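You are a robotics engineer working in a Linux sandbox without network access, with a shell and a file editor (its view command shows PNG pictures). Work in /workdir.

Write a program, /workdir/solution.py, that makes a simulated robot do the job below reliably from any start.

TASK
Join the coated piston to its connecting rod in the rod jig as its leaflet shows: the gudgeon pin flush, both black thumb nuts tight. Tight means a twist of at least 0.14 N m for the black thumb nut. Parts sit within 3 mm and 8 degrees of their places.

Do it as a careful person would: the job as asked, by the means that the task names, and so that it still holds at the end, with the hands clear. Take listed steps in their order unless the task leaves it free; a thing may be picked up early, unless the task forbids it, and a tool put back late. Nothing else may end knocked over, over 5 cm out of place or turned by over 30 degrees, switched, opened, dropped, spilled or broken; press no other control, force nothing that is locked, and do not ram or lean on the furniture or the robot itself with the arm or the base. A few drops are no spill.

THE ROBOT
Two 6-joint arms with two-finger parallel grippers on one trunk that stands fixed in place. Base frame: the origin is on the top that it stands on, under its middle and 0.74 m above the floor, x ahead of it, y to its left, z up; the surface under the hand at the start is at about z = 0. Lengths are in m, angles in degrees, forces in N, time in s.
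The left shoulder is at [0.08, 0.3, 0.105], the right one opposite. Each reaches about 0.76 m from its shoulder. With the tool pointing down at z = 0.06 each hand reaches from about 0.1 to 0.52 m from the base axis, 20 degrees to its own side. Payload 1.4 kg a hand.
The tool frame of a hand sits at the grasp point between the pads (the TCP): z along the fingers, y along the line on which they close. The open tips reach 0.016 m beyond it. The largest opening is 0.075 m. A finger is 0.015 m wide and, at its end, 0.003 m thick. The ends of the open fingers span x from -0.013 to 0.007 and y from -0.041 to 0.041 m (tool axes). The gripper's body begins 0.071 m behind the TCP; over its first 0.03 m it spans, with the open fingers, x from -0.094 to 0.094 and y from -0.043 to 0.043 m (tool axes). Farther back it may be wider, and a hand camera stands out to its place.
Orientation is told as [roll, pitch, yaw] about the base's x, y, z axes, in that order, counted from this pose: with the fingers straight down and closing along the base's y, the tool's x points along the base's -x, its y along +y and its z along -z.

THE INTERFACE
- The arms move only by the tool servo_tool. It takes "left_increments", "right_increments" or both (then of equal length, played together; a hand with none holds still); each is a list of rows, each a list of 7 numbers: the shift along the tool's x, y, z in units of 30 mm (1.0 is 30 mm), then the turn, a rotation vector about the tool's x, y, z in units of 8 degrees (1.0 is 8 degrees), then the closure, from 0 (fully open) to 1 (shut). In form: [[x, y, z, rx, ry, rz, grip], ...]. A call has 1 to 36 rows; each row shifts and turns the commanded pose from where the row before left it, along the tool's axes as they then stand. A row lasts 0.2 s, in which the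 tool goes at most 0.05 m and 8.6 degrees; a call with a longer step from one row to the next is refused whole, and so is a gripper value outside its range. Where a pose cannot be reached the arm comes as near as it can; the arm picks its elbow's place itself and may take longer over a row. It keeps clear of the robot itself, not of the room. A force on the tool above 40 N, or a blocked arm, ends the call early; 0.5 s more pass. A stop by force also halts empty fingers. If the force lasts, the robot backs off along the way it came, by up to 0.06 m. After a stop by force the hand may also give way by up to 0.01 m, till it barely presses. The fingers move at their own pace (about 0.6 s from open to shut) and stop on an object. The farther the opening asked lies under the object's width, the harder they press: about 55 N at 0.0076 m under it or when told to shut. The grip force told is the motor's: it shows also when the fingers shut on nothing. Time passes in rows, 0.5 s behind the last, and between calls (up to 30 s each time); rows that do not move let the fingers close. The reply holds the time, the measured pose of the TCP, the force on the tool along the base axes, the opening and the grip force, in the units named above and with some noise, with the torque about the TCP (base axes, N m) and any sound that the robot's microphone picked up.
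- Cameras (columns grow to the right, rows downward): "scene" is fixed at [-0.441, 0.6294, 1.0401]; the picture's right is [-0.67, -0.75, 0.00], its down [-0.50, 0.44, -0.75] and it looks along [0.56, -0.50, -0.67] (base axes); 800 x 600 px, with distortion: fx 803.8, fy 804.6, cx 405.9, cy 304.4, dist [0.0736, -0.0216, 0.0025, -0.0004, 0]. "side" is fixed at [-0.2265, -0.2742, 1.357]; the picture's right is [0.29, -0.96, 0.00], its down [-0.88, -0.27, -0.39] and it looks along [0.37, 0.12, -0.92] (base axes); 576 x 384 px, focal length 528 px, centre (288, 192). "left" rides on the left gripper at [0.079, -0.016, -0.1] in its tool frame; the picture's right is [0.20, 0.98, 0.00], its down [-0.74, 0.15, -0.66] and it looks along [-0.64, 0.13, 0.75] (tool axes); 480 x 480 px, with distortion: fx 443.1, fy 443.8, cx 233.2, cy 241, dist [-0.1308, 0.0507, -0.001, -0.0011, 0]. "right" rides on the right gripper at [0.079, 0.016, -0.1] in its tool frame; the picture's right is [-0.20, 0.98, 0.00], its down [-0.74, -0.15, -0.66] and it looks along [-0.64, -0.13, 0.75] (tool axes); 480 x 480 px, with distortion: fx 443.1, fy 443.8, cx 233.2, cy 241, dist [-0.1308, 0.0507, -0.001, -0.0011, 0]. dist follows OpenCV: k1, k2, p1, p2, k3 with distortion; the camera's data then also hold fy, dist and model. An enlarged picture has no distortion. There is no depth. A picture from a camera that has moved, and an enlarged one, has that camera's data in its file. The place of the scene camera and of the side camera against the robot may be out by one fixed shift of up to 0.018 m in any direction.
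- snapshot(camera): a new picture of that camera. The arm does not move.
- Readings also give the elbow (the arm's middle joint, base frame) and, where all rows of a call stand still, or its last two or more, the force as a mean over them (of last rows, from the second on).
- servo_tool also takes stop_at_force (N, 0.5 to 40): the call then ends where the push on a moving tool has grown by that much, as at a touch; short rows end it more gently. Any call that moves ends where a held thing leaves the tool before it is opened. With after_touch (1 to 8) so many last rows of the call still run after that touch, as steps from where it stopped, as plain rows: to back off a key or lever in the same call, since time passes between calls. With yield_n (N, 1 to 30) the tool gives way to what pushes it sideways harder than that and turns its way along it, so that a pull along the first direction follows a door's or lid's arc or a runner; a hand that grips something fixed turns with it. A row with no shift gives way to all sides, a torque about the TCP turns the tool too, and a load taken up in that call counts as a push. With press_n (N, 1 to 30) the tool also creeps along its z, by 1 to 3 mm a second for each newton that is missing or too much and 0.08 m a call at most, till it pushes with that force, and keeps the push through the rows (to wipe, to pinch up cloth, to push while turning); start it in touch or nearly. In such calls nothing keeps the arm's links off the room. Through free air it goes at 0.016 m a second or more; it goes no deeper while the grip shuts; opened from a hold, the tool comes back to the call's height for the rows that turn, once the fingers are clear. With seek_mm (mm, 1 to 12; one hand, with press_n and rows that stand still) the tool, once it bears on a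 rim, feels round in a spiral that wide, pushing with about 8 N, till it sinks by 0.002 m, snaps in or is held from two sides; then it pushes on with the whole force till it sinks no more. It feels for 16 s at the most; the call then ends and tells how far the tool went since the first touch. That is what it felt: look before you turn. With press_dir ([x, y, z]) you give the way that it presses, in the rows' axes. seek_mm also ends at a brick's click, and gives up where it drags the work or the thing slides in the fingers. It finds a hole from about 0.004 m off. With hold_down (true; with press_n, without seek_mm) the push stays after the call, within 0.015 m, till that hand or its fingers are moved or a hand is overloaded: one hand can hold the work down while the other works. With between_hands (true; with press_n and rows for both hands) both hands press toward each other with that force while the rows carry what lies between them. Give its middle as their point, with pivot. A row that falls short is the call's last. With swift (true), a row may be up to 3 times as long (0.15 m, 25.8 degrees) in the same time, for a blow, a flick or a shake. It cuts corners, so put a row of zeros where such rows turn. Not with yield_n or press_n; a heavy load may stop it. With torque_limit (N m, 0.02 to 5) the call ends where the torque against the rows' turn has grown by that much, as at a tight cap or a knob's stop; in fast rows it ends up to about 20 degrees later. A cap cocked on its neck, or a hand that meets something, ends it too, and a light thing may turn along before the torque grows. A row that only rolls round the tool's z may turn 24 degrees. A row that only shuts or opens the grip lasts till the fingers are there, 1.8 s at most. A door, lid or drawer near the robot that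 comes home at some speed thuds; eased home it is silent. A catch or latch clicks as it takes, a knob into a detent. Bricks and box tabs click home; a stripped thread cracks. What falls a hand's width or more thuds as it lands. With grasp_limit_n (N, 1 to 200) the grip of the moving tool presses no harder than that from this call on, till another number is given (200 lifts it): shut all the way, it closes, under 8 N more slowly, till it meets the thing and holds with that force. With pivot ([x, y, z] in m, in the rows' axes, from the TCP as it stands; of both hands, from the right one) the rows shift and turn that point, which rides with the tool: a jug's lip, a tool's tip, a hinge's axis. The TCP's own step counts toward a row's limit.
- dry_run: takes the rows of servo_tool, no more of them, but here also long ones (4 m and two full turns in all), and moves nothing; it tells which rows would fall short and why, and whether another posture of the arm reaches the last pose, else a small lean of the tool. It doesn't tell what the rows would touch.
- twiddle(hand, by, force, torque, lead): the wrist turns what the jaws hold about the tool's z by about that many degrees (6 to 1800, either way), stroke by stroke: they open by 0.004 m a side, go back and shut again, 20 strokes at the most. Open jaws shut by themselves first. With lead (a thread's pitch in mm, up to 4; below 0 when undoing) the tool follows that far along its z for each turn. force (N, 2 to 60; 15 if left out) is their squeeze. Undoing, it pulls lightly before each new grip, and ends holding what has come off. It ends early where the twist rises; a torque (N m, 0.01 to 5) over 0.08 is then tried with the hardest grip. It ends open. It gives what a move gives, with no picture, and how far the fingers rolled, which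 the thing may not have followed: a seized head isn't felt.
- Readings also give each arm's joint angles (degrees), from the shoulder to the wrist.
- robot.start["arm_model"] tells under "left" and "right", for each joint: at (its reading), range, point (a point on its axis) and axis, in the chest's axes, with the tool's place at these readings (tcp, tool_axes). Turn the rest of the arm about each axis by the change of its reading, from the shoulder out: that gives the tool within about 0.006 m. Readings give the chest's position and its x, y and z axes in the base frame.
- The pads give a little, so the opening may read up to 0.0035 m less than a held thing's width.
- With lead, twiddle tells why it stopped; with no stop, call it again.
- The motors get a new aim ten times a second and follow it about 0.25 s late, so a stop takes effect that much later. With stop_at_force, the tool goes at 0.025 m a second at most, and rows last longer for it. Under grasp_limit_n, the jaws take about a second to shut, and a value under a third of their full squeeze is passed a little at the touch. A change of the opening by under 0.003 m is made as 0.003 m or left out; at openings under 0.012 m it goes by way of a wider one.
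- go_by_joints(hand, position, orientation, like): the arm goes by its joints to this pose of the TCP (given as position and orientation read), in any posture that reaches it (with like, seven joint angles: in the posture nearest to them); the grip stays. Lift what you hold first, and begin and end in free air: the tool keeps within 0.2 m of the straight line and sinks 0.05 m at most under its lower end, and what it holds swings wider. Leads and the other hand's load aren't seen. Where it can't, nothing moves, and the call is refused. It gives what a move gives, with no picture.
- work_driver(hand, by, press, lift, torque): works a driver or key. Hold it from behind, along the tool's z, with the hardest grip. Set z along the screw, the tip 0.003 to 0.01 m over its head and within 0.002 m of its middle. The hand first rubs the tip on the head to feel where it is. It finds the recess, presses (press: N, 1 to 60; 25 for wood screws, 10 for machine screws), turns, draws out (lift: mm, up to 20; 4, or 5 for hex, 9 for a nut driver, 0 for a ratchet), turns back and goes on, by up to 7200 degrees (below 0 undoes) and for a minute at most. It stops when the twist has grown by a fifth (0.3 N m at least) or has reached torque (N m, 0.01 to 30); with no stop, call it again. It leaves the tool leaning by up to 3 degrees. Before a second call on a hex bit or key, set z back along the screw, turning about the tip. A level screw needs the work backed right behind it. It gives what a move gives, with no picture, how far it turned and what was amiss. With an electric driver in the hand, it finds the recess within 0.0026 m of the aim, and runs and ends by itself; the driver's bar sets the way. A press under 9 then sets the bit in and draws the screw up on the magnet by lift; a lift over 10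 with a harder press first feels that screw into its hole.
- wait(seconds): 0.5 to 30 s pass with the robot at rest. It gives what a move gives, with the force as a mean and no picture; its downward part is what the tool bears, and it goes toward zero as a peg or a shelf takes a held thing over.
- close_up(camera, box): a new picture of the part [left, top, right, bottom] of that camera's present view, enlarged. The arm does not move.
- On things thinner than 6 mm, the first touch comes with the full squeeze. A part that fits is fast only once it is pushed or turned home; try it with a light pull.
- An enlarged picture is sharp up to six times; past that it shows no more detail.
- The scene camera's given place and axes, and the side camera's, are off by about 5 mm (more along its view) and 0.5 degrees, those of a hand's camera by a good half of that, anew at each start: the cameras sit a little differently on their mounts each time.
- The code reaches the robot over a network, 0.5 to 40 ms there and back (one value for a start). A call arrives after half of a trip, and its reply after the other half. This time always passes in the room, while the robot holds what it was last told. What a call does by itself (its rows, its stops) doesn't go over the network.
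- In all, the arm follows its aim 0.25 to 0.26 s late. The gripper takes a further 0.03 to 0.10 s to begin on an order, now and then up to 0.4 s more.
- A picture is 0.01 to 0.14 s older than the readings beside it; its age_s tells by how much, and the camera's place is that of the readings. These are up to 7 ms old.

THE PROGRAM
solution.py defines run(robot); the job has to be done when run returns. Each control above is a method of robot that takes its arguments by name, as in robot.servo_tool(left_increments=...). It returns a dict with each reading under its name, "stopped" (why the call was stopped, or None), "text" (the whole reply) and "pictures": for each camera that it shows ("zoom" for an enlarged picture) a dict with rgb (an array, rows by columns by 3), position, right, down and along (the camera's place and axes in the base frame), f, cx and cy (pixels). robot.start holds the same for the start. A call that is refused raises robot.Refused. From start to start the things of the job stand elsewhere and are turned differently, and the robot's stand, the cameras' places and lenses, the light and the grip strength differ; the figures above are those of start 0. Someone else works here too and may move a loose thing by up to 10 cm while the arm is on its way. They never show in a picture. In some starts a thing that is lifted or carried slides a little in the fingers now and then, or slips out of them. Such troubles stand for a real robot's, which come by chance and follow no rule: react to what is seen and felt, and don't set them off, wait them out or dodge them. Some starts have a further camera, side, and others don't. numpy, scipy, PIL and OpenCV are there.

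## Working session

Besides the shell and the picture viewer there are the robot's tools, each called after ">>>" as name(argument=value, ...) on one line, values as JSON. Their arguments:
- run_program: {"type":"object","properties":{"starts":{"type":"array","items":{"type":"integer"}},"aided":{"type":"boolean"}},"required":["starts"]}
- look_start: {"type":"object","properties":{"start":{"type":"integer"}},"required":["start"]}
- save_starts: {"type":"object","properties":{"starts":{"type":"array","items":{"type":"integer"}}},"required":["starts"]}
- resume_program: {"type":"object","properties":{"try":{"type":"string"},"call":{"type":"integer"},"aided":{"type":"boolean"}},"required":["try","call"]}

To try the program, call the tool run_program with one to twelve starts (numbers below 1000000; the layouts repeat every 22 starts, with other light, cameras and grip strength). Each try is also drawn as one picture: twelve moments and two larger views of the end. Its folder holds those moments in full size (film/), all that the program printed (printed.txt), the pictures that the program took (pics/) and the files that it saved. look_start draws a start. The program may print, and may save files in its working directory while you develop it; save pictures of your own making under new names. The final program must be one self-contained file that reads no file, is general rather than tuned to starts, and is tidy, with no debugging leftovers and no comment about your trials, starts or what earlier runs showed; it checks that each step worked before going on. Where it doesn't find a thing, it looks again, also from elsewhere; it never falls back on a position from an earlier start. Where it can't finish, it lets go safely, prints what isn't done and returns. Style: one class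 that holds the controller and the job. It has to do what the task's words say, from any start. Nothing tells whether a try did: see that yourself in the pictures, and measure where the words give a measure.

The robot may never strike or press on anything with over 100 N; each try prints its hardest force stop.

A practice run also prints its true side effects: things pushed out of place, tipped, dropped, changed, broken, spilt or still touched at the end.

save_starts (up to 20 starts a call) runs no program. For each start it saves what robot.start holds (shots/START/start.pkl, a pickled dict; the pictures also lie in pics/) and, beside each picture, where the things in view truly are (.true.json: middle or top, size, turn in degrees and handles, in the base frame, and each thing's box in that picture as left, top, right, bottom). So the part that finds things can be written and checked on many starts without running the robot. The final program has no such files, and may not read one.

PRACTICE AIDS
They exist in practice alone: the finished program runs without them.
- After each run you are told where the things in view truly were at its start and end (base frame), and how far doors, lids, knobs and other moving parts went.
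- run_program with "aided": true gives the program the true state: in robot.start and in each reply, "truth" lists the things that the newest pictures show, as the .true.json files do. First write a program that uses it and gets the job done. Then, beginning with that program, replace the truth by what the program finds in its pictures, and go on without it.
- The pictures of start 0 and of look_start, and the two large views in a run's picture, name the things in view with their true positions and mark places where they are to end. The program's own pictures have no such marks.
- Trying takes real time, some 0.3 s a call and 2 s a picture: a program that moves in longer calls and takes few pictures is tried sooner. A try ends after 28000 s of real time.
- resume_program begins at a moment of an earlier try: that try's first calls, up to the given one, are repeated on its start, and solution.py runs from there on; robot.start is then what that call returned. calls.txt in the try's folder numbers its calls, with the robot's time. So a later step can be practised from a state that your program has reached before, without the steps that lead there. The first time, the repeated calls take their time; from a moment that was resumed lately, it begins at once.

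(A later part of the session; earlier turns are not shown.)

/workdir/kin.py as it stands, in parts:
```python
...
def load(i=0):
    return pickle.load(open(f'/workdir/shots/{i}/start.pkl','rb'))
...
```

```bash
cd /workdir && cat src/f_move.py src/g_look.py
```

```text
# ---------------------------------------------------------------- the job

class Trouble(Exception):
    """A step did not work."""


class PistonJob:
    def __init__(self, robot):
        self.robot = robot
        self.rng = np.random.default_rng(0)
        self.jig = None
        self.room = {}
        self.parts = []
        self.wood = {}
        self.lenses = {}
        self.camera_fixes = {}
        self.fixed_cameras = [camera for camera in robot.start['pictures'] if camera not in HANDS]
        self.arms = {hand: Record(errors=np.zeros(21), doubt=np.diag(ARM_DOUBT ** 2), base=ARM_BASE[hand], command=None,
                                  grip=0.0, load=None, hold=None, breaks=np.array([FRICTION, FRICTION]) * 1.1)
                     for hand in HANDS}
        self.note(robot.start)
        for hand, arm in self.arms.items():
            arm.sighted = arm.read
            arm.given_mount = arm.mount = self.find_mount(hand)

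    # ------------------------------------------------------------ readings and rows

    def note(self, reply):
        self.readings = reply
        for hand, arm in self.arms.items():
            arm.read = backward(ARM_BASE[hand], read_tool(reply, hand))
            arm.opening = reply[hand + '_grip_width']
        return reply

    def joints(self, hand):
        return self.arms[hand].read + self.offsets(hand)

    def offsets(self, hand):
        return self.arms[hand].errors[OFFSETS] + self.arms[hand].errors[PLAY]

    def margin(self, hand, joints):
        return joint_margin(joints - self.offsets(hand))

    def tool(self, hand):
        return forward(self.arms[hand].base, self.joints(hand))

    def anchor(self, hand):
        """Makes sure that the commanded pose, from which rows count, is known."""
        arm = self.arms[hand]
        if arm.command is None:
            aim = np.clip(arm.read, JOINT_LOW, JOINT_HIGH)
            tool = forward(ARM_BASE[hand], aim)
            orientation = Rotation.from_matrix(tool[:3, :3] @ DOWN).as_euler('xyz', degrees=True)
            self.note(self.robot.go_by_joints(hand=hand, position=tool[:3, 3].tolist(), orientation=orientation.tolist(),
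                                              like=list(self.readings[hand + '_joint angles'])))
            arm.command = aim

    def rows(self, hand, start, aims):
        tools = forward(ARM_BASE[hand], np.array([start, *aims]))
        steps = inverse(tools[:-1]) @ tools[1:]
        return [[*(step[:3, 3] / 0.03).tolist(), *(rotation_vector(step) / DEG / 8).tolist(), self.arms[hand].grip]
                for step in steps]

    def play(self, hand, aims, **options):
        """Sends the arm through joint aims, given as readings; tells whether it ran them all."""
        arm = self.arms[hand]
        self.anchor(hand)
        path = [arm.command]
        for aim in np.clip(aims, JOINT_LOW, JOINT_HIGH):
            step = np.abs(self.rows(hand, path[-1], [aim])[0][:6])
            count = int(max(np.linalg.norm(step[:3]) / 1.5, np.linalg.norm(step[3:]))) + 1
            path += list(np.linspace(path[-1], aim, count + 1)[1:])
        for first in range(1, len(path), 36):
            aims = path[first:first + 36]
            reply = self.note(self.robot.servo_tool(**{hand + '_increments': self.rows(hand, arm.command, aims)}, **options))
            arm.command = aims[-1]
            if reply['stopped'] or any('out of reach' in key for key in reply):
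                print('The %s arm was stopped: %s' % (hand, reply['stopped'] or 'out of reach'))
                arm.command = None
                return False
        return True

    def glide(self, hand, path, **options):
        """Follows a row of joint angles, leading each joint by what its friction holds it back."""
        arm = self.arms[hand]
        path = np.array([self.joints(hand), *path]) - self.offsets(hand)
        leads = LAG * np.clip(np.diff(path, axis=0) / (0.1 * DEG), -1, 1)
        aims = path[1:] + leads
        return self.play(hand, [*aims, aims[-1], aims[-1], path[-1]], **options)

    # ------------------------------------------------------------ keeping clear

    def bodies(self, hand):
        arm = self.arms[hand]
        return arm_bodies(hand, arm.base, self.joints(hand), arm.opening)

    def trunk(self):
        shift = np.mean([arm.errors[SHIFT] for arm in self.arms.values()], axis=0)
        return [(MAST, frame(shift))] + [(BASE_PLATE, arm.base) for arm in self.arms.values()]

    def part_bodies(self, without=None):
        return [(part.shape, part.pose) for part in self.parts if part is not without and part.state != 'held']

    def obstacles(self, hand, without=None):
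        other = HANDS[hand == 'left']
        things = self.part_bodies(without)
        return cKDTree(np.r_[body_points([*self.room.values(), *self.trunk(), *things], 2.5 * MM), body_points(self.bodies(other), 10 * MM)])

    def clearance(self, hand, joints, obstacles, opening, fine=False):
        """For each set of joint angles, how far the arm keeps from obstacles, the table and itself."""
        arm = self.arms[hand]
        frames = link_frames(arm.base, np.nan_to_num(joints))
        hand_points = body_points(hand_bodies(np.eye(4), opening) + [(CAMERA_BODY[hand], np.eye(4))], (16 - 11 * fine) * MM)
        hand_points = carry(frames[-1], hand_points)
        points = np.concatenate([hand_points] + [carry(frames[k], LINK_POINTS[k]) for k in LINK_POINTS], axis=1)
        room = np.minimum(obstacles.query(points, distance_upper_bound=0.03)[0], points[..., 2]).min(1)
        own = []
        for link, length, radius in ((0, 0.14, 0.06), (1, 0.29, 0.055)):
            local = carry(inverse(frames[link]), hand_points)
            local[..., 2] -= np.clip(local[..., 2], 0, length)
            own.append(np.linalg.norm(local, axis=2).min(1) - radius)
        wrist = np.linalg.norm(frames[4][:, :2, 3] - arm.base[:2, 3], axis=1) - 0.07
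        return np.min([room, *own, wrist, np.full(len(room), 0.03)], axis=0)

    def allowed(self, hand, path):
        """Asks the robot whether it would follow a row of joint angles from where it is."""
        self.anchor(hand)
        picks = np.unique(np.linspace(0, len(path) - 1, 36).round().astype(int))
        rows = self.rows(hand, self.arms[hand].command, np.array(path)[picks] - self.offsets(hand))
        text = self.robot.dry_run(**{hand + '_increments': rows})['text']
        if 'every row is in reach' not in text: print('DRY', text)
        return 'every row is in reach' in text

    def route(self, hand, goal, margin):
        """A clear way through the air to some joint angles, as joint angles in short steps, or None."""
        start, opening, obstacles = self.joints(hand), self.arms[hand].opening, self.obstacles(hand)
        ends = np.array([start, goal])
        tight = 0.8 * self.clearance(hand, ends, obstacles, opening) - MM

        def clear(joints):
            away = np.abs((joints[:, None] - ends) * LEVERS).sum(2)
            needed = np.minimum((tight + 0.1 * away).min(1), margin)
            return (self.clearance(hand, joints, obstacles, opening) >= needed)

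        nodes, refused = ends, []
        for spread in (0, 8, 15, 25, 40):
            shares = self.rng.choice([0, 0, 0.25, 0.5, 0.75, 1, 1], (4 * spread, 1))
            lifts = self.rng.uniform(0, 1, (4 * spread, 6)) * [0, -1.5, -1, 1, 0, 0]
            new = start + shares * (goal - start) + spread * DEG * (lifts + self.rng.normal(0, 0.5, lifts.shape))
            new = new[self.margin(hand, new) > 2]
            nodes = np.r_[nodes, new[clear(new)]] if len(new) else nodes
            lengths = np.linalg.norm((nodes[:, None] - nodes) * LEVERS, axis=2) + 0.01
            for _ in range(60):
                for a, b in refused:
                    lengths[a, b] = lengths[b, a] = 0
                before = dijkstra(lengths, indices=1, return_predecessors=True)[1]
                if before[0] < 0:
                    break
                legs, a = {}, 0
                while a != 1:
                    legs[a, before[a]] = joint_steps(nodes[a], nodes[before[a]], 0.02)
                    a = before[a]
                blocked = [leg for leg, steps in legs.items() if not clear(steps).all()]
                if not blocked:
                    return np.concatenate([joint_steps(nodes[a], nodes[b], 0.06) for a, b in legs])
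                refused += blocked
        return None

    def travel(self, hand, goal):
        for margin in (0.025, 0.025, 0.015, 0.008):
            path = self.route(hand, goal, margin)
            if path is not None and self.glide(hand, path):
                return True
        return False

    def viewpoints(self, hand, point, distances, elevations, count=1500):
        """Joint angles from which the hand's camera has a point in clear view, above the fingers."""
        arm = self.arms[hand]
        angles = np.c_[self.rng.uniform(-180, 180, count), 90 - self.rng.uniform(*elevations, count),
                       self.rng.uniform(-180, 180, count)]
        cameras = np.tile(np.eye(4), (count, 1, 1))
        cameras[:, :3, :3] = Rotation.from_euler('ZYZ', angles, degrees=True).as_matrix() @ DOWN
        cameras[:, :3, 3] = point - cameras[:, :3, 2] * self.rng.uniform(*distances, (count, 1))
        joints = backward(arm.base, cameras @ turned(EX, -11) @ inverse(arm.mount))
        joints = joints[self.margin(hand, joints) > 5]
        return joints[self.clearance(hand, joints, self.obstacles(hand), arm.opening) > 0.025]

    # ------------------------------------------------------------ looking

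    def find_mount(self, hand):
        """Where a hand's camera truly sits on the tool, from how it sees the fingers."""
        view, tool = make_view(self.robot.start['pictures'][hand]), read_tool(self.robot.start, hand)
        *fingers, palm = hand_bodies(tool, self.arms[hand].opening)
        spread = np.array([0.003, 0.003, 0.005, 0.002, 0.002, 0.002])
        fits = [fit([view], fingers, [palm], view.pose, spread, (22, 14, 8, 5, 3, 3),
                    view.pose @ frame((0, 0, depth)) @ inverse(view.pose), 4) for depth in (-0.004, 0, 0.004)]
        return inverse(max(fits, key=lambda each: each.score).move @ tool) @ view.pose

    def picture(self, camera, around=None, size=None):
        """A view from a camera, whole or enlarged to a size round a point."""
        if around is None:
            view = make_view(self.robot.snapshot(camera=camera)['pictures'][camera])
            self.wood.setdefault(camera, wood_hue(view))
        else:
            whole = self.lenses[camera]
            self.place_view(whole)
            half = np.clip(size * pixels_per_metre(whole, around) / 2, whole.size[0] / 12, whole.size[1] / 2 - 1)
            middle = np.clip(project(whole, around), half, whole.size - 1 - half)
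            box = np.r_[middle - half, middle + half].round().astype(int).tolist()
            view = make_view(self.robot.close_up(camera=camera, box=box)['pictures']['zoom'])
        view.camera, view.given = camera, view.pose
        if around is None:
            self.lenses[camera] = Record(**vars(view))
        self.place_view(view)
        return view

    def place_view(self, view):
        """Gives a new view its camera's true pose, as far as it is known, and what of the robot may hide things."""
        view.screens = self.trunk() + [(shape, pose) for hand in HANDS for shape, pose in self.bodies(hand)
                                       if shape is not CAMERA_BODY.get(view.camera)]
        if view.camera in HANDS:
            view.pose = self.tool(view.camera) @ self.arms[view.camera].mount
        else:
            view.pose = self.camera_fixes.get(view.camera, np.eye(4)) @ view.given

    def camera_effects(self, hand, point):
        """How things at a point seem to move and turn for each of the arm's errors."""
        arm, tool = self.arms[hand], self.tool(hand)
        joints = joint_effects(arm.base, self.joints(hand), point)
        axes = tool[:3, :3].T
        mount = np.r_[np.c_[axes, 0 * axes], np.c_[np.cross(axes, point - tool[:3, 3]), axes]].T
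        return -np.c_[joints, joints, np.eye(6, 3), mount]

    def loosen(self, hand):
        """Forgets what was learnt about the joints' play, as far as they have moved since."""
        arm = self.arms[hand]
        moved = np.abs(arm.read - arm.sighted)
        kept = np.ones(21)
        kept[PLAY] = np.exp(-(moved + 0.3 * moved.max()) / (6 * DEG) - 0.02)
        arm.errors = arm.errors * kept
        arm.doubt = arm.doubt * np.outer(kept, kept) + np.diag((1 - kept ** 2) * ARM_DOUBT ** 2)
        arm.sighted = arm.read

    def correct(self, hand, change):
        arm = self.arms[hand]
        arm.errors = arm.errors + change
        arm.base = frame(arm.errors[SHIFT]) @ ARM_BASE[hand]
        arm.mount = twist_pose(arm.errors[MOUNT]) @ arm.given_mount

    def sight(self, views, bodies, screens, slack, least):
        """Fits bodies to a hand's views and learns from it how the arm truly stands; gives the fit.

        The slack tells how far the bodies themselves may be off; the fit's move is left as their share."""
        hand = views[0].camera
        arm, pivot = self.arms[hand], frame(carry(bodies[0][1], bodies[0][0].middle))
        effects = self.camera_effects(hand, pivot[:3, 3])
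        prior = effects @ arm.doubt @ effects.T + np.diag(np.square(slack))
        result = fit(views, bodies, screens, pivot, prior, (12, 7, 4, 3), spacing=4)
        if result.score > least:
            gain = arm.doubt @ effects.T @ np.linalg.inv(prior)
            arm.doubt = arm.doubt - gain @ (prior - result.covariance) @ gain.T
            before = views[0].pose
            self.correct(hand, gain @ result.twist)
            for view in views:
                self.place_view(view)
            result.move = views[0].pose @ inverse(before) @ result.move
        return result

    def sight_jig(self, view):
        """Finds the jig in a hand's view, however far the arm may be off, and learns from it."""
        hand, middle = view.camera, carry(self.jig, JIG.middle)
        self.loosen(hand)
        self.place_view(view)
        arm, effects = self.arms[hand], self.camera_effects(hand, middle)
        prior = effects @ arm.doubt @ effects.T + np.diag(EXACT ** 2)
        spread = np.sqrt(np.diag(prior))
        if spread[:3].max() > 3 * MM:
            twists = self.rng.multivariate_normal(np.zeros(6), prior, 40)
            poses = [frame(middle) @ twist_pose(twist) @ frame(-middle) @ self.jig for twist in twists]
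            found = search(view, JIG, poses, self.part_bodies(), 2 * spread, 3 * spread[:3].max(), 6)[0]
            if found.score < JIG_SCORE:
                return False
            seen = inverse(view.pose) @ found.pose
            for _ in range(3):
                twist = pose_twist(frame(-middle) @ view.pose @ seen @ inverse(self.jig) @ frame(middle))
                self.correct(hand, arm.doubt @ effects.T @ np.linalg.solve(prior, twist))
                self.place_view(view)
        result = self.sight([view], [(JIG, self.jig)], self.part_bodies(), EXACT, JIG_SCORE)
        if result.score < 0.52 and result.count > 150: print('jig', hand, '%.2f' % result.score, result.count)
        return result.score > JIG_SCORE

    def jig_in(self, view):
        """The pose of the jig in a view from afar, or None."""
        bench = silhouette(view, [(mesh(block(150, 480, -400, 150, 0, 100)), np.eye(4))]) & ~silhouette(view, view.screens)
        green = colour_maps(view, self.wood[view.camera])['green']
        poses = [frame(spot * [1, 1, 0]) @ turned(EZ, yaw)
                 for spot in blob_spots(view, green * bench, 0.05, 0.055, 4) for yaw in range(-30, 31, 10)]
        fits = search(view, JIG, poses, [], FLAT, 0.05)
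        if not fits or fits[0].score < JIG_SCORE or fits[0].count < 120:
            return None
        return frame(ray_at_height(view, project(view, fits[0].pose[:3, 3]), 0)) @ turned(EZ, rotation_vector(fits[0].pose)[2] / DEG)

    def find_jig(self):
        for swing in (0, 35, -35):
            for hand, side in zip(HANDS, (1, -1)):
                self.travel(hand, PARKED + [side * swing * DEG, 0, 0, 0, 0, 0])
            for camera in self.fixed_cameras + ['right', 'left']:
                view = self.picture(camera)
                self.jig = self.jig_in(view)
                if self.jig is not None:
                    self.room.update(jig=(JIG, self.jig), furniture=(FURNITURE, self.jig), leaflet=(LEAFLET_ZONE, self.jig))
                    return view
        raise Trouble('the jig was not found')

    def find_leaflet(self, view):
        """Narrows the zone that the arms keep out of down to the leaflet itself, if the view shows it."""
        poses = [self.jig @ frame((0.2, y, 0)) @ turned(EZ, yaw) for y in (-0.1, 0, 0.1) for yaw in range(-8, 9, 2)]
        white = colour_maps(view, self.wood[view.camera])['white']
        covered = silhouette(view, view.screens, 4)
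        fits = search(view, LEAFLET, poses, [], FLAT * [1, 1, 0.1, 0.2, 0.2, 1], 0.06, 6)
        scores = [each.score * colour_match(view, white, LEAFLET, each.pose, covered) for each in fits]
        best = fits[np.argmax(scores)]
        self.debug = max(scores), best.score, pose_twist(inverse(self.jig) @ best.pose) * [1e3, 1e3, 1e3, 57, 57, 57]
        if max(scores) > 0.25 and abs(best.pose[2, 3]) < 0.015:
            self.room['leaflet'] = (LEAFLET, lowered(view, LEAFLET, best.pose))

    def find_tray(self, view):
        usual = self.jig @ frame((-0.082, -0.205, 0))
        if 'tray' not in self.room and len(visible_edges(view, [(TRAY, usual)], [], 4)[0]) > 150:
            best = search(view, TRAY, [usual @ turned(EZ, yaw) for yaw in range(-6, 7, 3)], [], FLAT, 0.04)[0]
            if best.score > 0.5:
                self.room['tray'] = (TRAY, lowered(view, TRAY, best.pose))

    def park(self, hand):
        return self.travel(hand, PARKED)

    def calibrating_views(self, hand, count=5):
        """Looks at the jig from postures as unlike each other as may be, view by view."""
        options = self.viewpoints(hand, carry(self.jig, JIG.middle), (0.24, 0.4), (35, 90), 5000)
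        tried, good = [], 0
        while good < count and len(tried) < 3 * count and len(options):
            if good:
                choice = np.argmax(np.linalg.norm(options[:, None] - tried, axis=2).min(1))
            else:
                choice = np.argmin(np.linalg.norm(options - np.median(options, axis=0), axis=1))
            tried.append(options[choice])
            options = np.delete(options, choice, axis=0)
            if self.travel(hand, tried[-1]):
                view = self.picture(hand)
                if self.sight_jig(view):
                    good += 1
                    if good > 1:
                        yield view
        if good < 3:
            raise Trouble('the %s hand could not see the jig' % hand)

    def cells_shown(self, view, cells, screens):
        """Tells for each spot of the table whether a view shows it, and all round it, sharply enough."""
        points = (cells[:, None] + [[0.03, 0, 0.01], [-0.03, 0, 0.01], [0, 0.03, 0.01], [0, -0.03, 0.01]]).reshape(-1, 3)
        seen = carry(inverse(view.pose), points)
        spots = pixels(view, seen)
        shown = ((spots > 0) & (spots < view.size)).all(1) & (np.linalg.norm(seen, axis=1) < 0.5)
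        shown &= unit(view.pose[:3, 3] - points)[:, 2] > 0.6
        shown[shown] = ~hidden(view, seen[shown], front_triangles(view, screens + [(POSTS, self.jig)]))
        return shown.reshape(-1, 4).all(1)

    def scanning_views(self, hand, cells):
        """Takes views from above, one by one, till the hand has seen what it can of some spots of the table."""
        arm = self.arms[hand]
        options = np.concatenate([self.viewpoints(hand, cell, (0.25, 0.42), (50, 90), 300)[:10]
                                  for cell in cells[::len(cells) // 25 + 1]] + [np.zeros((0, 6))])
        lens, shown = Record(**vars(self.lenses[hand])), np.zeros((len(options), len(cells)), bool)
        for k, tool in enumerate(forward(arm.base, options)):
            lens.pose = tool @ arm.mount
            shown[k] = self.cells_shown(lens, cells, hand_bodies(tool, arm.opening))
        while shown.any():
            choice = np.argmax(shown.sum(1))
            shown[choice] = False
            if self.travel(hand, options[choice]):
                view = self.picture(hand)
                self.sight_jig(view)
                shown &= ~self.cells_shown(view, cells, view.screens)
                yield view

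    def table_cells(self):
        cells = carry(self.jig, [(x, y, 0) for x in np.arange(-0.23, 0.2, 0.035) for y in np.arange(-0.32, 0.32, 0.035)])
        for centre in (ARM_BASE['left'], ARM_BASE['right'], np.eye(4)):
            cells = cells[np.linalg.norm(cells - centre[:3, 3], axis=1) > 0.1]
        return cells[cells[:, 0] > 0.06]
```

```bash
cd /workdir && cat src/h_parts.py dev1.py dv.py devlib.py parts_p.py t18.py
```

```text
    # ------------------------------------------------------------ finding the parts

    def prepare(self, view, without=None):
        """Adds to a view its colours, and marks the pixels that show known things."""
        view.screens = view.screens + [(POSTS, self.jig)]
        view.colours = colour_maps(view, self.wood[view.camera])
        known = silhouette(view, view.screens + [self.room['furniture']] + self.part_bodies(without), 3)
        if self.room['leaflet'][0] is LEAFLET:
            known |= silhouette(view, [self.room['leaflet']], 3)
        plate = silhouette(view, [(JIG, self.jig)], 2) & ~known
        lines = np.zeros(plate.shape, np.uint8)
        if plate.any():
            scale = pixels_per_metre(view, self.jig[:3, 3])
            for spot in project(view, visible_edges(view, [(JIG, self.jig)], [], 2)[0]):
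                cv2.circle(lines, spot.round().astype(int), int(2 * MM * scale) + 1, 1, -1)
            differs = standing_out(view, scale) * (lines == 0)
            for colour in ('grey', 'dark', 'black', 'white'):
                view.colours[colour][plate] *= differs[plate]
        view.known = known
        for likeness in view.colours.values():
            likeness *= ~known

    def grounded(self, view, shape, pose):
        """A fitted pose, slid along the line of sight onto the table, or onto the plate or tray if it lies there."""
        floors = [0.0]
        for name, height in (('jig', PLATE * MM), ('tray', 7 * MM)):
            if name in self.room:
                support, place = self.room[name]
                if (np.abs(carry(inverse(place) @ pose, shape.middle)[:2]) < support.points[:, :2].max(0)).all():
                    floors.append(height)
        lowest = carry(pose, shape.points)[:, 2].min()
        return lowered(view, shape, pose, min(floors, key=lambda floor: abs(floor - lowest)))

    def missing(self):
        kinds = list(PARTS)
        for part in self.parts:
            kinds.remove(part.kind)
        return kinds

    def candidates(self, view, kind, rests):
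        """Fits of a kind of part at those spots of the work area where a view shows its colour."""
        shape, found = SHAPES[kind], []
        likeness = view.colours[KINDS[kind].colour] * silhouette(view, [(WORK_AREA, self.jig)])
        for spot in blob_spots(view, likeness, shape.radius, shape.radius / 2, 5):
            found += part_fits(view, kind, lying_poses(kind, rests, spot), 0.7 * shape.radius, 2)[:1]
        return sorted((each for each in found if each.score > 0.15), key=lambda each: -each.score)

    def identify(self, camera, kind, rests, pose):
        """Enlarges a supposed part; gives its pose if it is one."""
        shape = SHAPES[kind]
        middle = carry(pose, shape.middle)
        view = self.picture(camera, middle, 2 * shape.radius + 0.025)
        self.prepare(view)
        best = part_fits(view, kind, [pose] + lying_poses(kind, rests, middle), 0.01, 4)[0]
        self.zooms.append((kind, best.score, best.pose, view))
        return self.grounded(view, shape, best.pose) if best.score > PART_SCORE else None

    def examine(self, view, thorough=False):
        """Adds to the list those missing parts that a new view shows."""
        self.find_tray(view)
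        self.prepare(view)
        for kind in self.missing():
            rests = KINDS[kind].rests + KINDS[kind].rare * thorough
            for candidate in self.candidates(view, kind, rests)[:2]:
                pose = self.identify(view.camera, kind, rests, candidate.pose)
                if pose is not None:
                    self.parts.append(Record(kind=kind, shape=SHAPES[kind], pose=pose, state='loose'))
                    self.prepare(view)
                    break

    def scan(self, hand, cells, thorough):
        """Looks for the missing parts at some spots of the table; gives the spots that were not seen."""
        if self.missing() and len(cells):
            for view in self.scanning_views(hand, cells):
                cells = cells[~self.cells_shown(view, cells, view.screens)]
                self.examine(view, thorough)
                if not self.missing():
                    break
        return cells

    def survey(self):
        """Finds the jig, learns both arms' errors from it and finds the parts."""
        self.find_leaflet(self.find_jig())
        print('leaflet', self.debug)
        self.room['unseen'] = (WORK_AREA, self.jig)
        cells = self.table_cells()
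        for hand in HANDS:
            for view in self.calibrating_views(hand):
                cells = cells[~self.cells_shown(view, cells, view.screens)]
                self.examine(view)
            near = cells[:, 1] > (0.05 if hand == 'left' else -1)
            cells = np.r_[cells[~near], self.scan(hand, cells[near], False)]
            self.park(hand)
        self.recover()
        del self.room['unseen']

    def recover(self):
        """Looks all over the table for the missing parts, in any turn that they can lie in."""
        cells = self.table_cells()
        for hand in HANDS[::-1]:
            if self.missing():
                cells = self.scan(hand, cells, True)
                self.park(hand)
import pickle,time,os,sys,traceback
np.set_printoptions(precision=2,suppress=True,linewidth=180)
def slim(v):
    d={k:x for k,x in vars(v).items() if k not in('tones','responses','screens','colours','rgb','known')}
    d['png']=cv2.imencode('.png',v.rgb)[1]; d['screens']=[(MESHID[id(m)],p) for m,p in v.screens if id(m) in MESHID]; return d
ALLMESH=[MAST,PALM,FINGERS[-1],FINGERS[1],*LINKS,*CAMERA_BODY.values(),JIG,*SHAPES.values(),POSTS,BASE_PLATE]
MESHID={id(m):i for i,m in enumerate(ALLMESH)}
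def fat(d):
    v=Record(**d); v.rgb=cv2.imdecode(d['png'],1); v.tones=cv2.GaussianBlur(np.log(v.rgb.astype(np.float32)+25),(0,0),.8); v.responses={}; v.screens=[(ALLMESH[i],p) for i,p in d['screens']]; return v
def run(robot):
    j=PistonJob(robot); j.zooms=[]; j.survey()
    print(j.missing(),list(j.room),' '.join('%s%.2f'%(k[:3],s) for k,s,_,_ in j.zooms))
    pickle.dump(dict(zooms=[(k,s,T,slim(v)) for k,s,T,v in j.zooms],jig=j.jig,wood=j.wood,parts=[(p.kind,p.pose) for p in j.parts]),open('survey.pkl','wb')); print('cpu',time.process_time())
import pickle,glob,sys,time
for _f in ['/workdir/src/'+x+'.py' for x in 'a_geom b_arm b_models b_things c_vision c_find'.split()]+sorted(glob.glob('/workdir/src/[d-e]_*.py')): exec(compile(open(_f).read(),_f,'exec'))
np.set_printoptions(precision=3,suppress=True,linewidth=180)
from showp import grid
def pics(run): return pickle.load(open(glob.glob(f'/workdir/runs/{run:03d}_*/pics.pkl')[0],'rb'))
def overlay(view,bodies,screens=(),scale=2,col=(0,255,0),img=None,spacing=5):
    if img is None: img=cv2.resize(view.rgb,None,fx=scale,fy=scale,interpolation=cv2.INTER_CUBIC)
    P,A=visible_edges(view,bodies,screens,spacing)
    for u,v in (project(view,P)+0.5)*scale-0.5: cv2.circle(img,(int(u*16),int(v*16)),14,col,-1,cv2.LINE_AA,4)
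    return img
def read_pose(r,h): return frame(r[h+'_position'],Rotation.from_euler('xyz',r[h+'_orientation'],degrees=True).as_matrix()@DOWN)
def ticks(img,step=40):
    img=img.copy()
    for k in range(0,img.shape[0],step):
        for j in range(0,img.shape[1],step): cv2.circle(img,(j,k),1,(0,255,255),-1)
    return img
def shape_fit(build,params,groups,poses,free,reaches=(10,6,4,3,3),spread=(.01,.01,.01,.1,.1,.1),psig=3.0,verbose=True):
    """groups: list of lists of views sharing one pose. build(params)->mesh"""
    params=dict(params); p0=dict(params); poses=[p.copy() for p in poses]; n=len(free); G=len(groups); init=[p.copy() for p in poses]
    for reach in reaches:
        cache={}
        O=[];S=[];Js=[]
        for g,(views,T) in enumerate(zip(groups,poses)):
            for v in views:
                key=getattr(v,'key',())
                if key not in cache:
                    m=build(params,*key); cache[key]=m,[(build({**params,k:params[k]+0.01},*key).points-m.points)/0.01 for k in free]
                m,dm=cache[key]
                s=edge_samples(v,m,T,4,front_triangles(v,[(m,T)]+v.screens))
                if not len(s.points): continue
                P=carry(T,s.points); spots,nrm=edge_pixels(v,P,s.along@T[:3,:3].T)
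                o,st=nearby_edges(v,spots,nrm,reach); Jp=edge_jacobian(v,T,P,nrm)
                J=np.zeros((len(P),n+6*G)); J[:,n+6*g:n+6*g+6]=Jp
                for k,d in enumerate(dm): J[:,k]=np.sum(Jp[:,:3]*(d[s.edges[:,0]]*(1-s.share)+d[s.edges[:,1]]*s.share),axis=1)
                O.append(o);S.append(st);Js.append(J)
        O,S,J=map(np.concatenate,(O,S,Js))
        pri=np.diag(1/np.r_[[psig]*n,np.tile(spread,G)]**2); x0=np.r_[[params[k]-p0[k] for k in free],np.concatenate([pose_twist(inverse(a)@b) for a,b in zip(init,poses)])]
        step=np.zeros(J.shape[1])
        for w in np.geomspace(reach*.7,max(reach*.3,1.0),6):
            gaps,wt=match_edges(O,S,J@step,w); W=J.T*wt/max(2,w)**2; H=W@J+pri
            step+=np.linalg.solve(H,W@gaps-pri@(x0+step))
        for k,s_ in zip(free,step): params[k]+=s_
        poses=[T@twist_pose(step[n+6*g:n+6*g+6]) for g,T in enumerate(poses)]
    sd=np.sqrt(np.diag(np.linalg.inv(H)))
    if verbose: print('score %.2f'%wt.mean(),' '.join('%s=%.2f(%.2f)'%(k,params[k],sd[i]) for i,k in enumerate(free)))
    return params,poses
def tri(views,uvs):
    A=np.zeros((3,3));b=np.zeros(3)
    for v,uv in zip(views,uvs):
        d=unit(v.pose[:3,:3]@np.r_[(np.array(uv)-v.centre)/v.focal,1]); M=np.eye(3)-np.outer(d,d); A+=M;b+=M@v.pose[:3,3]
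    return np.linalg.solve(A,b)
def handview(p):
    v=make_view(p['pic']); h=p['hand']; r=p['read']; v.tool=read_pose(r,h); v.screens=hand_bodies(v.tool,r[h+'_grip_width']); return v
def grouped(P,tag):
    G={}
    for i,p in enumerate(P):
        if p['tag']==tag: G.setdefault((p['hand'],p['read']['time_s']),[]).append(handview(p))
    return list(G.values())
def init_pose(views,m,T,yaws=(0,),reach=50,spread=(.01,.01,.01,.07,.07,.07)):
    best=None; v=views[0]
    for y in yaws:
        Y=T@turned(EZ,y) if np.ndim(y)==0 else T@y
        sh,sc=best_shift(v,[(m,Y)],[],reach)
        Y=sideways(v,carry(Y,m.middle),sh)@Y
        if len(yaws)>1 and best is not None and sc<0.6*best[2]: continue
        f=fit(views[:1],[(m,Y)],[],Y@frame(m.middle),np.array(spread),(14,8,4))
        if best is None or f.score>best[0]: best=(f.score,f.move@Y,sc)
    return best[1]
import os; os.path.exists('/workdir/view/m.png') and __name__=='dv' and os.getcwd()=='/workdir' and os.remove('/workdir/view/m.png')
exec(open('/workdir/devlib.py').read()); np.set_printoptions(precision=3)
import pickle,time,os,sys,traceback
np.set_printoptions(precision=2,suppress=True,linewidth=180)
def slim(v):
    d={k:x for k,x in vars(v).items() if k not in('tones','responses','screens','colours','rgb','known')}
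    d['png']=cv2.imencode('.png',v.rgb)[1]; d['screens']=[(MESHID[id(m)],p) for m,p in v.screens if id(m) in MESHID]; return d
ALLMESH=[MAST,PALM,FINGERS[-1],FINGERS[1],*LINKS,*CAMERA_BODY.values(),JIG,*SHAPES.values(),POSTS,BASE_PLATE]
MESHID={id(m):i for i,m in enumerate(ALLMESH)}
def fat(d):
    v=Record(**d); v.rgb=cv2.imdecode(d['png'],1); v.tones=cv2.GaussianBlur(np.log(v.rgb.astype(np.float32)+25),(0,0),.8); v.responses={}; v.screens=[(ALLMESH[i],p) for i,p in d['screens']]; return v
from dv import *
def b_rod(p):
    g=Record(**p); S=[tube(g.si,g.so,-g.sw,g.sw,axis='y'),tube(g.bi,g.bo,-g.bw,g.bw,axis='y',at=(0,0,g.L),arc=(180,360))]
    z0,z1=8,54
    S.append(prism([(-g.w0+1,z0),(g.w0-1,z0),(g.w1-1,z1),(-g.w1+1,z1)],-g.web,g.web))
    for a in(1,-1):
        S+=[block(a*g.k0,a*g.k1,-g.kw,g.kw,g.L-g.kh,g.L-.05),tube(0,g.tr,g.L-1,g.L+g.th,at=(a*g.tx,0,0),sides=16),
            prism([(a*g.w0,z0),(a*g.w1,z1),(a*(g.w1-g.fl),z1),(a*(g.w0-g.fl),z0)],-g.fw,g.fw)]
    return mesh(*S)
p_rod=dict(si=8.3,so=11,sw=7.5,bi=16,bo=21.5,bw=7.5,L=71.2,w0=6.4,w1=12.3,web=2,k0=17.5,k1=35.3,kw=7.2,kh=21,tr=2.5,th=28.6,tx=26.8,fl=2.2,fw=5.5)
def b_cap(p):
    g=Record(**p); S=[tube(g.bi,g.bo,-g.bw,g.bw,axis='y',arc=(0,180))]
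    for a in(1,-1): S+=[block(a*g.k0,a*g.k1,-g.kw,g.kw,0.05,g.kh),tube(0,g.hr,1,g.kh+.05,at=(a*g.tx,0,0),sides=16)]
    return mesh(*S)
p_cap=dict(bi=16,bo=21.3,bw=7.5,k0=19,k1=35.3,kw=7.3,kh=15,hr=2.9,tx=26.8)
def b_shell(p):
    g=Record(**p); return mesh(lathe(flanged(g.ri,g.ro,g.rf,g.wi,g.w),axis='y',arc=(180+g.a,360-g.a)))
p_shell=dict(ri=13.3,ro=15.7,rf=18.2,w=10.3,wi=8.4,a=0)
def b_spool(p):
    g=Record(**p); return mesh(lathe(flanged(0,g.ro,g.rf,g.wi,g.w),axis='y'))
p_spool=dict(ro=13.3,rf=16.2,w=15.5,wi=11.4)
def b_nut(p):
    g=Record(**p); return mesh(lathe([(g.ri,0),(g.rn,0),(g.rn,g.hn),(g.ro,g.hn),(g.ro,g.h-g.c),(g.rt,g.h),(g.ri,g.h)]))
p_nut=dict(ri=2.9,rn=5.2,hn=7,ro=10.1,rt=9.3,h=19,c=0.9)
def b_pin(p):
    g=Record(**p); return mesh(lathe([(g.ri,-g.w),(g.rt,-g.w),(g.ro,g.c-g.w),(g.ro,g.w-g.c),(g.rt,g.w),(g.ri,g.w)],axis='y'))
p_pin=dict(ri=4.5,ro=7.9,rt=6.6,c=1.6,w=24.5)
def b_cup(p):
    g=Record(**p); return mesh(lathe([(0,0),(g.ro,0),(g.ro,g.h),(g.ri,g.h),(g.ri,g.f),(0,g.f)],sides=48))
p_cup=dict(ro=29.4,ri=27,h=13.6,f=2)
def b_piston(p):
    g=Record(**p); P,F=lathe([(0,0),(g.ro,0),(g.ro,g.f0-.3),(g.ro,g.f0),(g.ro,g.f1),(g.ro,g.f1+.3),(g.ro,g.h),(g.ri,g.h),(g.ri,g.f1+2),(g.ri-3,g.f1),(g.ri-3,8),(0,8)],sides=48)
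    k=np.isin(np.arange(len(P))%12,(3,4))&(np.abs(P[:,1])>.91*g.ro*MM); P[k,1]=np.sign(P[k,1])*g.fy*MM; S=[(P,F)]
    for a in(1,-1):
        S+=[block(-g.bx,g.bx,a*g.by,a*20,8,g.bh),tube(0,g.br,a*(g.by-.05),a*(g.fy+.05),axis='y',at=(0,0,g.bz))]
    return mesh(*S)
p_piston=dict(ro=25.1,ri=23.4,h=45.3,bx=12.4,by=8.1,bh=40,br=8.2,bz=29.1,fy=23.2,f0=19,f1=39)
B=dict(rod=b_rod,cap=b_cap,shell=b_shell,spool=b_spool,nut=b_nut,pin=b_pin,cup=b_cup,piston=b_piston)
PP=dict(rod=p_rod,cap=p_cap,shell=p_shell,spool=p_spool,nut=p_nut,pin=p_pin,cup=p_cup,piston=p_piston)
from dv import *
ims=[];lab=[]; kinds=sys.argv[1].split(','); lo,hi=map(float,sys.argv[2:4]); N=int(sys.argv[4])
Z=[(f.split('start')[1].split('/')[0],)+z for f in sorted(glob.glob('runs/013_*/survey.pkl')) for z in pickle.load(open(f,'rb'))['zooms']]
for kind in kinds:
    S=sorted([z for z in Z if z[1]==kind and lo<z[2]<hi],key=lambda z:-z[2])
    for k in np.linspace(0,len(S)-1,N).astype(int):
        n,_,s,T,d=S[k]; v=fat(d); ims.append(overlay(v,[(SHAPES[kind],T)],scale=1,spacing=9)); lab.append('%s %s %.2f'%(n,kind,s))
grid(ims,N,1760//N,labels=lab)
```

```bash
cd /workdir && python -c "
import pickle
d=pickle.load(open('parts2.pkl','rb'))
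for k,v in d.items(): print(k,{a:round(b,2) for a,b in v.items()} if isinstance(v,dict) else v)
"; cat showp.py mont.py; ls runs | tail -20; ls start0/pics; du -sh runs shots
```

```text
pin {'ri': np.float64(4.6), 'ro': np.float64(8.1), 'rt': np.float64(6.86), 'c': np.float64(1.7), 'w': np.float64(25.0)}
piston {'ro': np.float64(25.99), 'ri': np.float64(24.21), 'h': np.float64(46.87), 'bx': np.float64(12.84), 'by': np.float64(8.42), 'bh': np.float64(41.42), 'br': np.float64(8.51), 'bz': np.float64(30.03), 'fy': np.float64(23.96), 'f0': np.float64(19.42), 'f1': np.float64(42.03)}
rod {'si': np.float64(8.8), 'so': np.float64(11.78), 'sw': np.float64(7.53), 'bi': np.float64(16.88), 'bo': np.float64(23.43), 'bw': np.float64(7.89), 'L': np.float64(74.98), 'w0': np.float64(6.83), 'w1': np.float64(12.32), 'web': np.float64(0.96), 'k0': np.float64(17.97), 'k1': np.float64(37.46), 'kw': np.float64(7.16), 'kh': np.float64(22.24), 'tr': np.float64(2.23), 'th': np.float64(29.72), 'tx': np.float64(28.46), 'fl': np.float64(2.88), 'fw': np.float64(5.72)}
shell {'ri': np.float64(14.01), 'ro': np.float64(16.74), 'rf': np.float64(19.85), 'w': np.float64(10.63), 'wi': np.float64(8.49), 'a': np.float64(-0.07)}
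spool {'ro': np.float64(13.81), 'rf': np.float64(16.35), 'w': np.float64(15.54), 'wi': np.float64(11.35)}
nut {'ri': np.float64(2.87), 'rn': np.float64(5.11), 'hn': np.float64(8.81), 'ro': np.float64(10.11), 'rt': np.float64(9.24), 'h': np.float64(19.9), 'c': np.float64(1.12)}
cap {'bi': np.float64(17.18), 'bo': np.float64(22.66), 'bw': np.float64(7.98), 'k0': np.float64(20.82), 'k1': np.float64(37.48), 'kw': np.float64(7.83), 'kh': np.float64(15.96), 'hr': np.float64(3.09), 'tx': np.float64(28.42)}
cup {'ro': np.float64(29.61), 'ri': np.float64(27.09), 'h': np.float64(13.72), 'f': np.float64(2.15)}
import pickle,numpy as np,cv2,sys
from PIL import Image
def grid(ims,cols,size,out='/workdir/view/m.png',labels=None):
    ims=[cv2.resize(np.ascontiguousarray(i),(size,int(size*i.shape[0]/i.shape[1])),interpolation=cv2.INTER_AREA) for i in ims]
    H=max(i.shape[0] for i in ims); ims=[np.pad(i,((0,H-i.shape[0]),(0,0),(0,0))) for i in ims]
    if labels: ims=[cv2.putText(i,str(l),(3,16),0,0.5,(0,255,255),1,cv2.LINE_AA) for i,l in zip(ims,labels)]
    while len(ims)%cols: ims.append(ims[0]*0)
    Image.fromarray(np.vstack([np.hstack(ims[j:j+cols]) for j in range(0,len(ims),cols)])).save(out)
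if __name__=='__main__':
    P=pickle.load(open(f'/workdir/runs/{sys.argv[1]}/pics.pkl','rb'))
    if len(sys.argv)==2: print([(i,p['tag'][:4],'Z' if p['zoom'] else '') for i,p in enumerate(P)])
    else:
        ids=[int(a) for a in sys.argv[4:]]; grid([P[i]['pic']['rgb'] for i in ids],int(sys.argv[2]),int(sys.argv[3]),labels=ids)
import sys,glob
from PIL import Image, ImageDraw
def mont(files,out,cols=3,size=None):
    ims=[Image.open(f).convert('RGB') for f in files]
    if size: ims=[i.resize((size,int(i.height*size/i.width)),Image.LANCZOS) for i in ims]
    w=max(i.width for i in ims);h=max(i.height for i in ims)
    W=Image.new('RGB',(w*min(cols,len(ims)),h*((len(ims)+cols-1)//cols)))
    for n,(i,f) in enumerate(zip(ims,files)):
        ImageDraw.Draw(i).text((3,3),f.split('/')[-1],fill=(0,255,255)); W.paste(i,((n%cols)*w,(n//cols)*h))
    W.save(out)
if __name__=='__main__':
    mont(sys.argv[3:],'/workdir/view/m.png',int(sys.argv[1]),int(sys.argv[2]) or None)
012_start16
012_start17
012_start18
012_start19
012_start2
012_start5
012_start8
012_start9
013_start0
013_start1
013_start10
013_start12
013_start14
013_start16
013_start17
013_start19
013_start2
013_start3
013_start4
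013_start8
000_left.json
000_left.png
000_right.json
000_right.png
000_scene.json
000_scene.png
000_side.json
000_side.png
948M	runs
99M	shots
```

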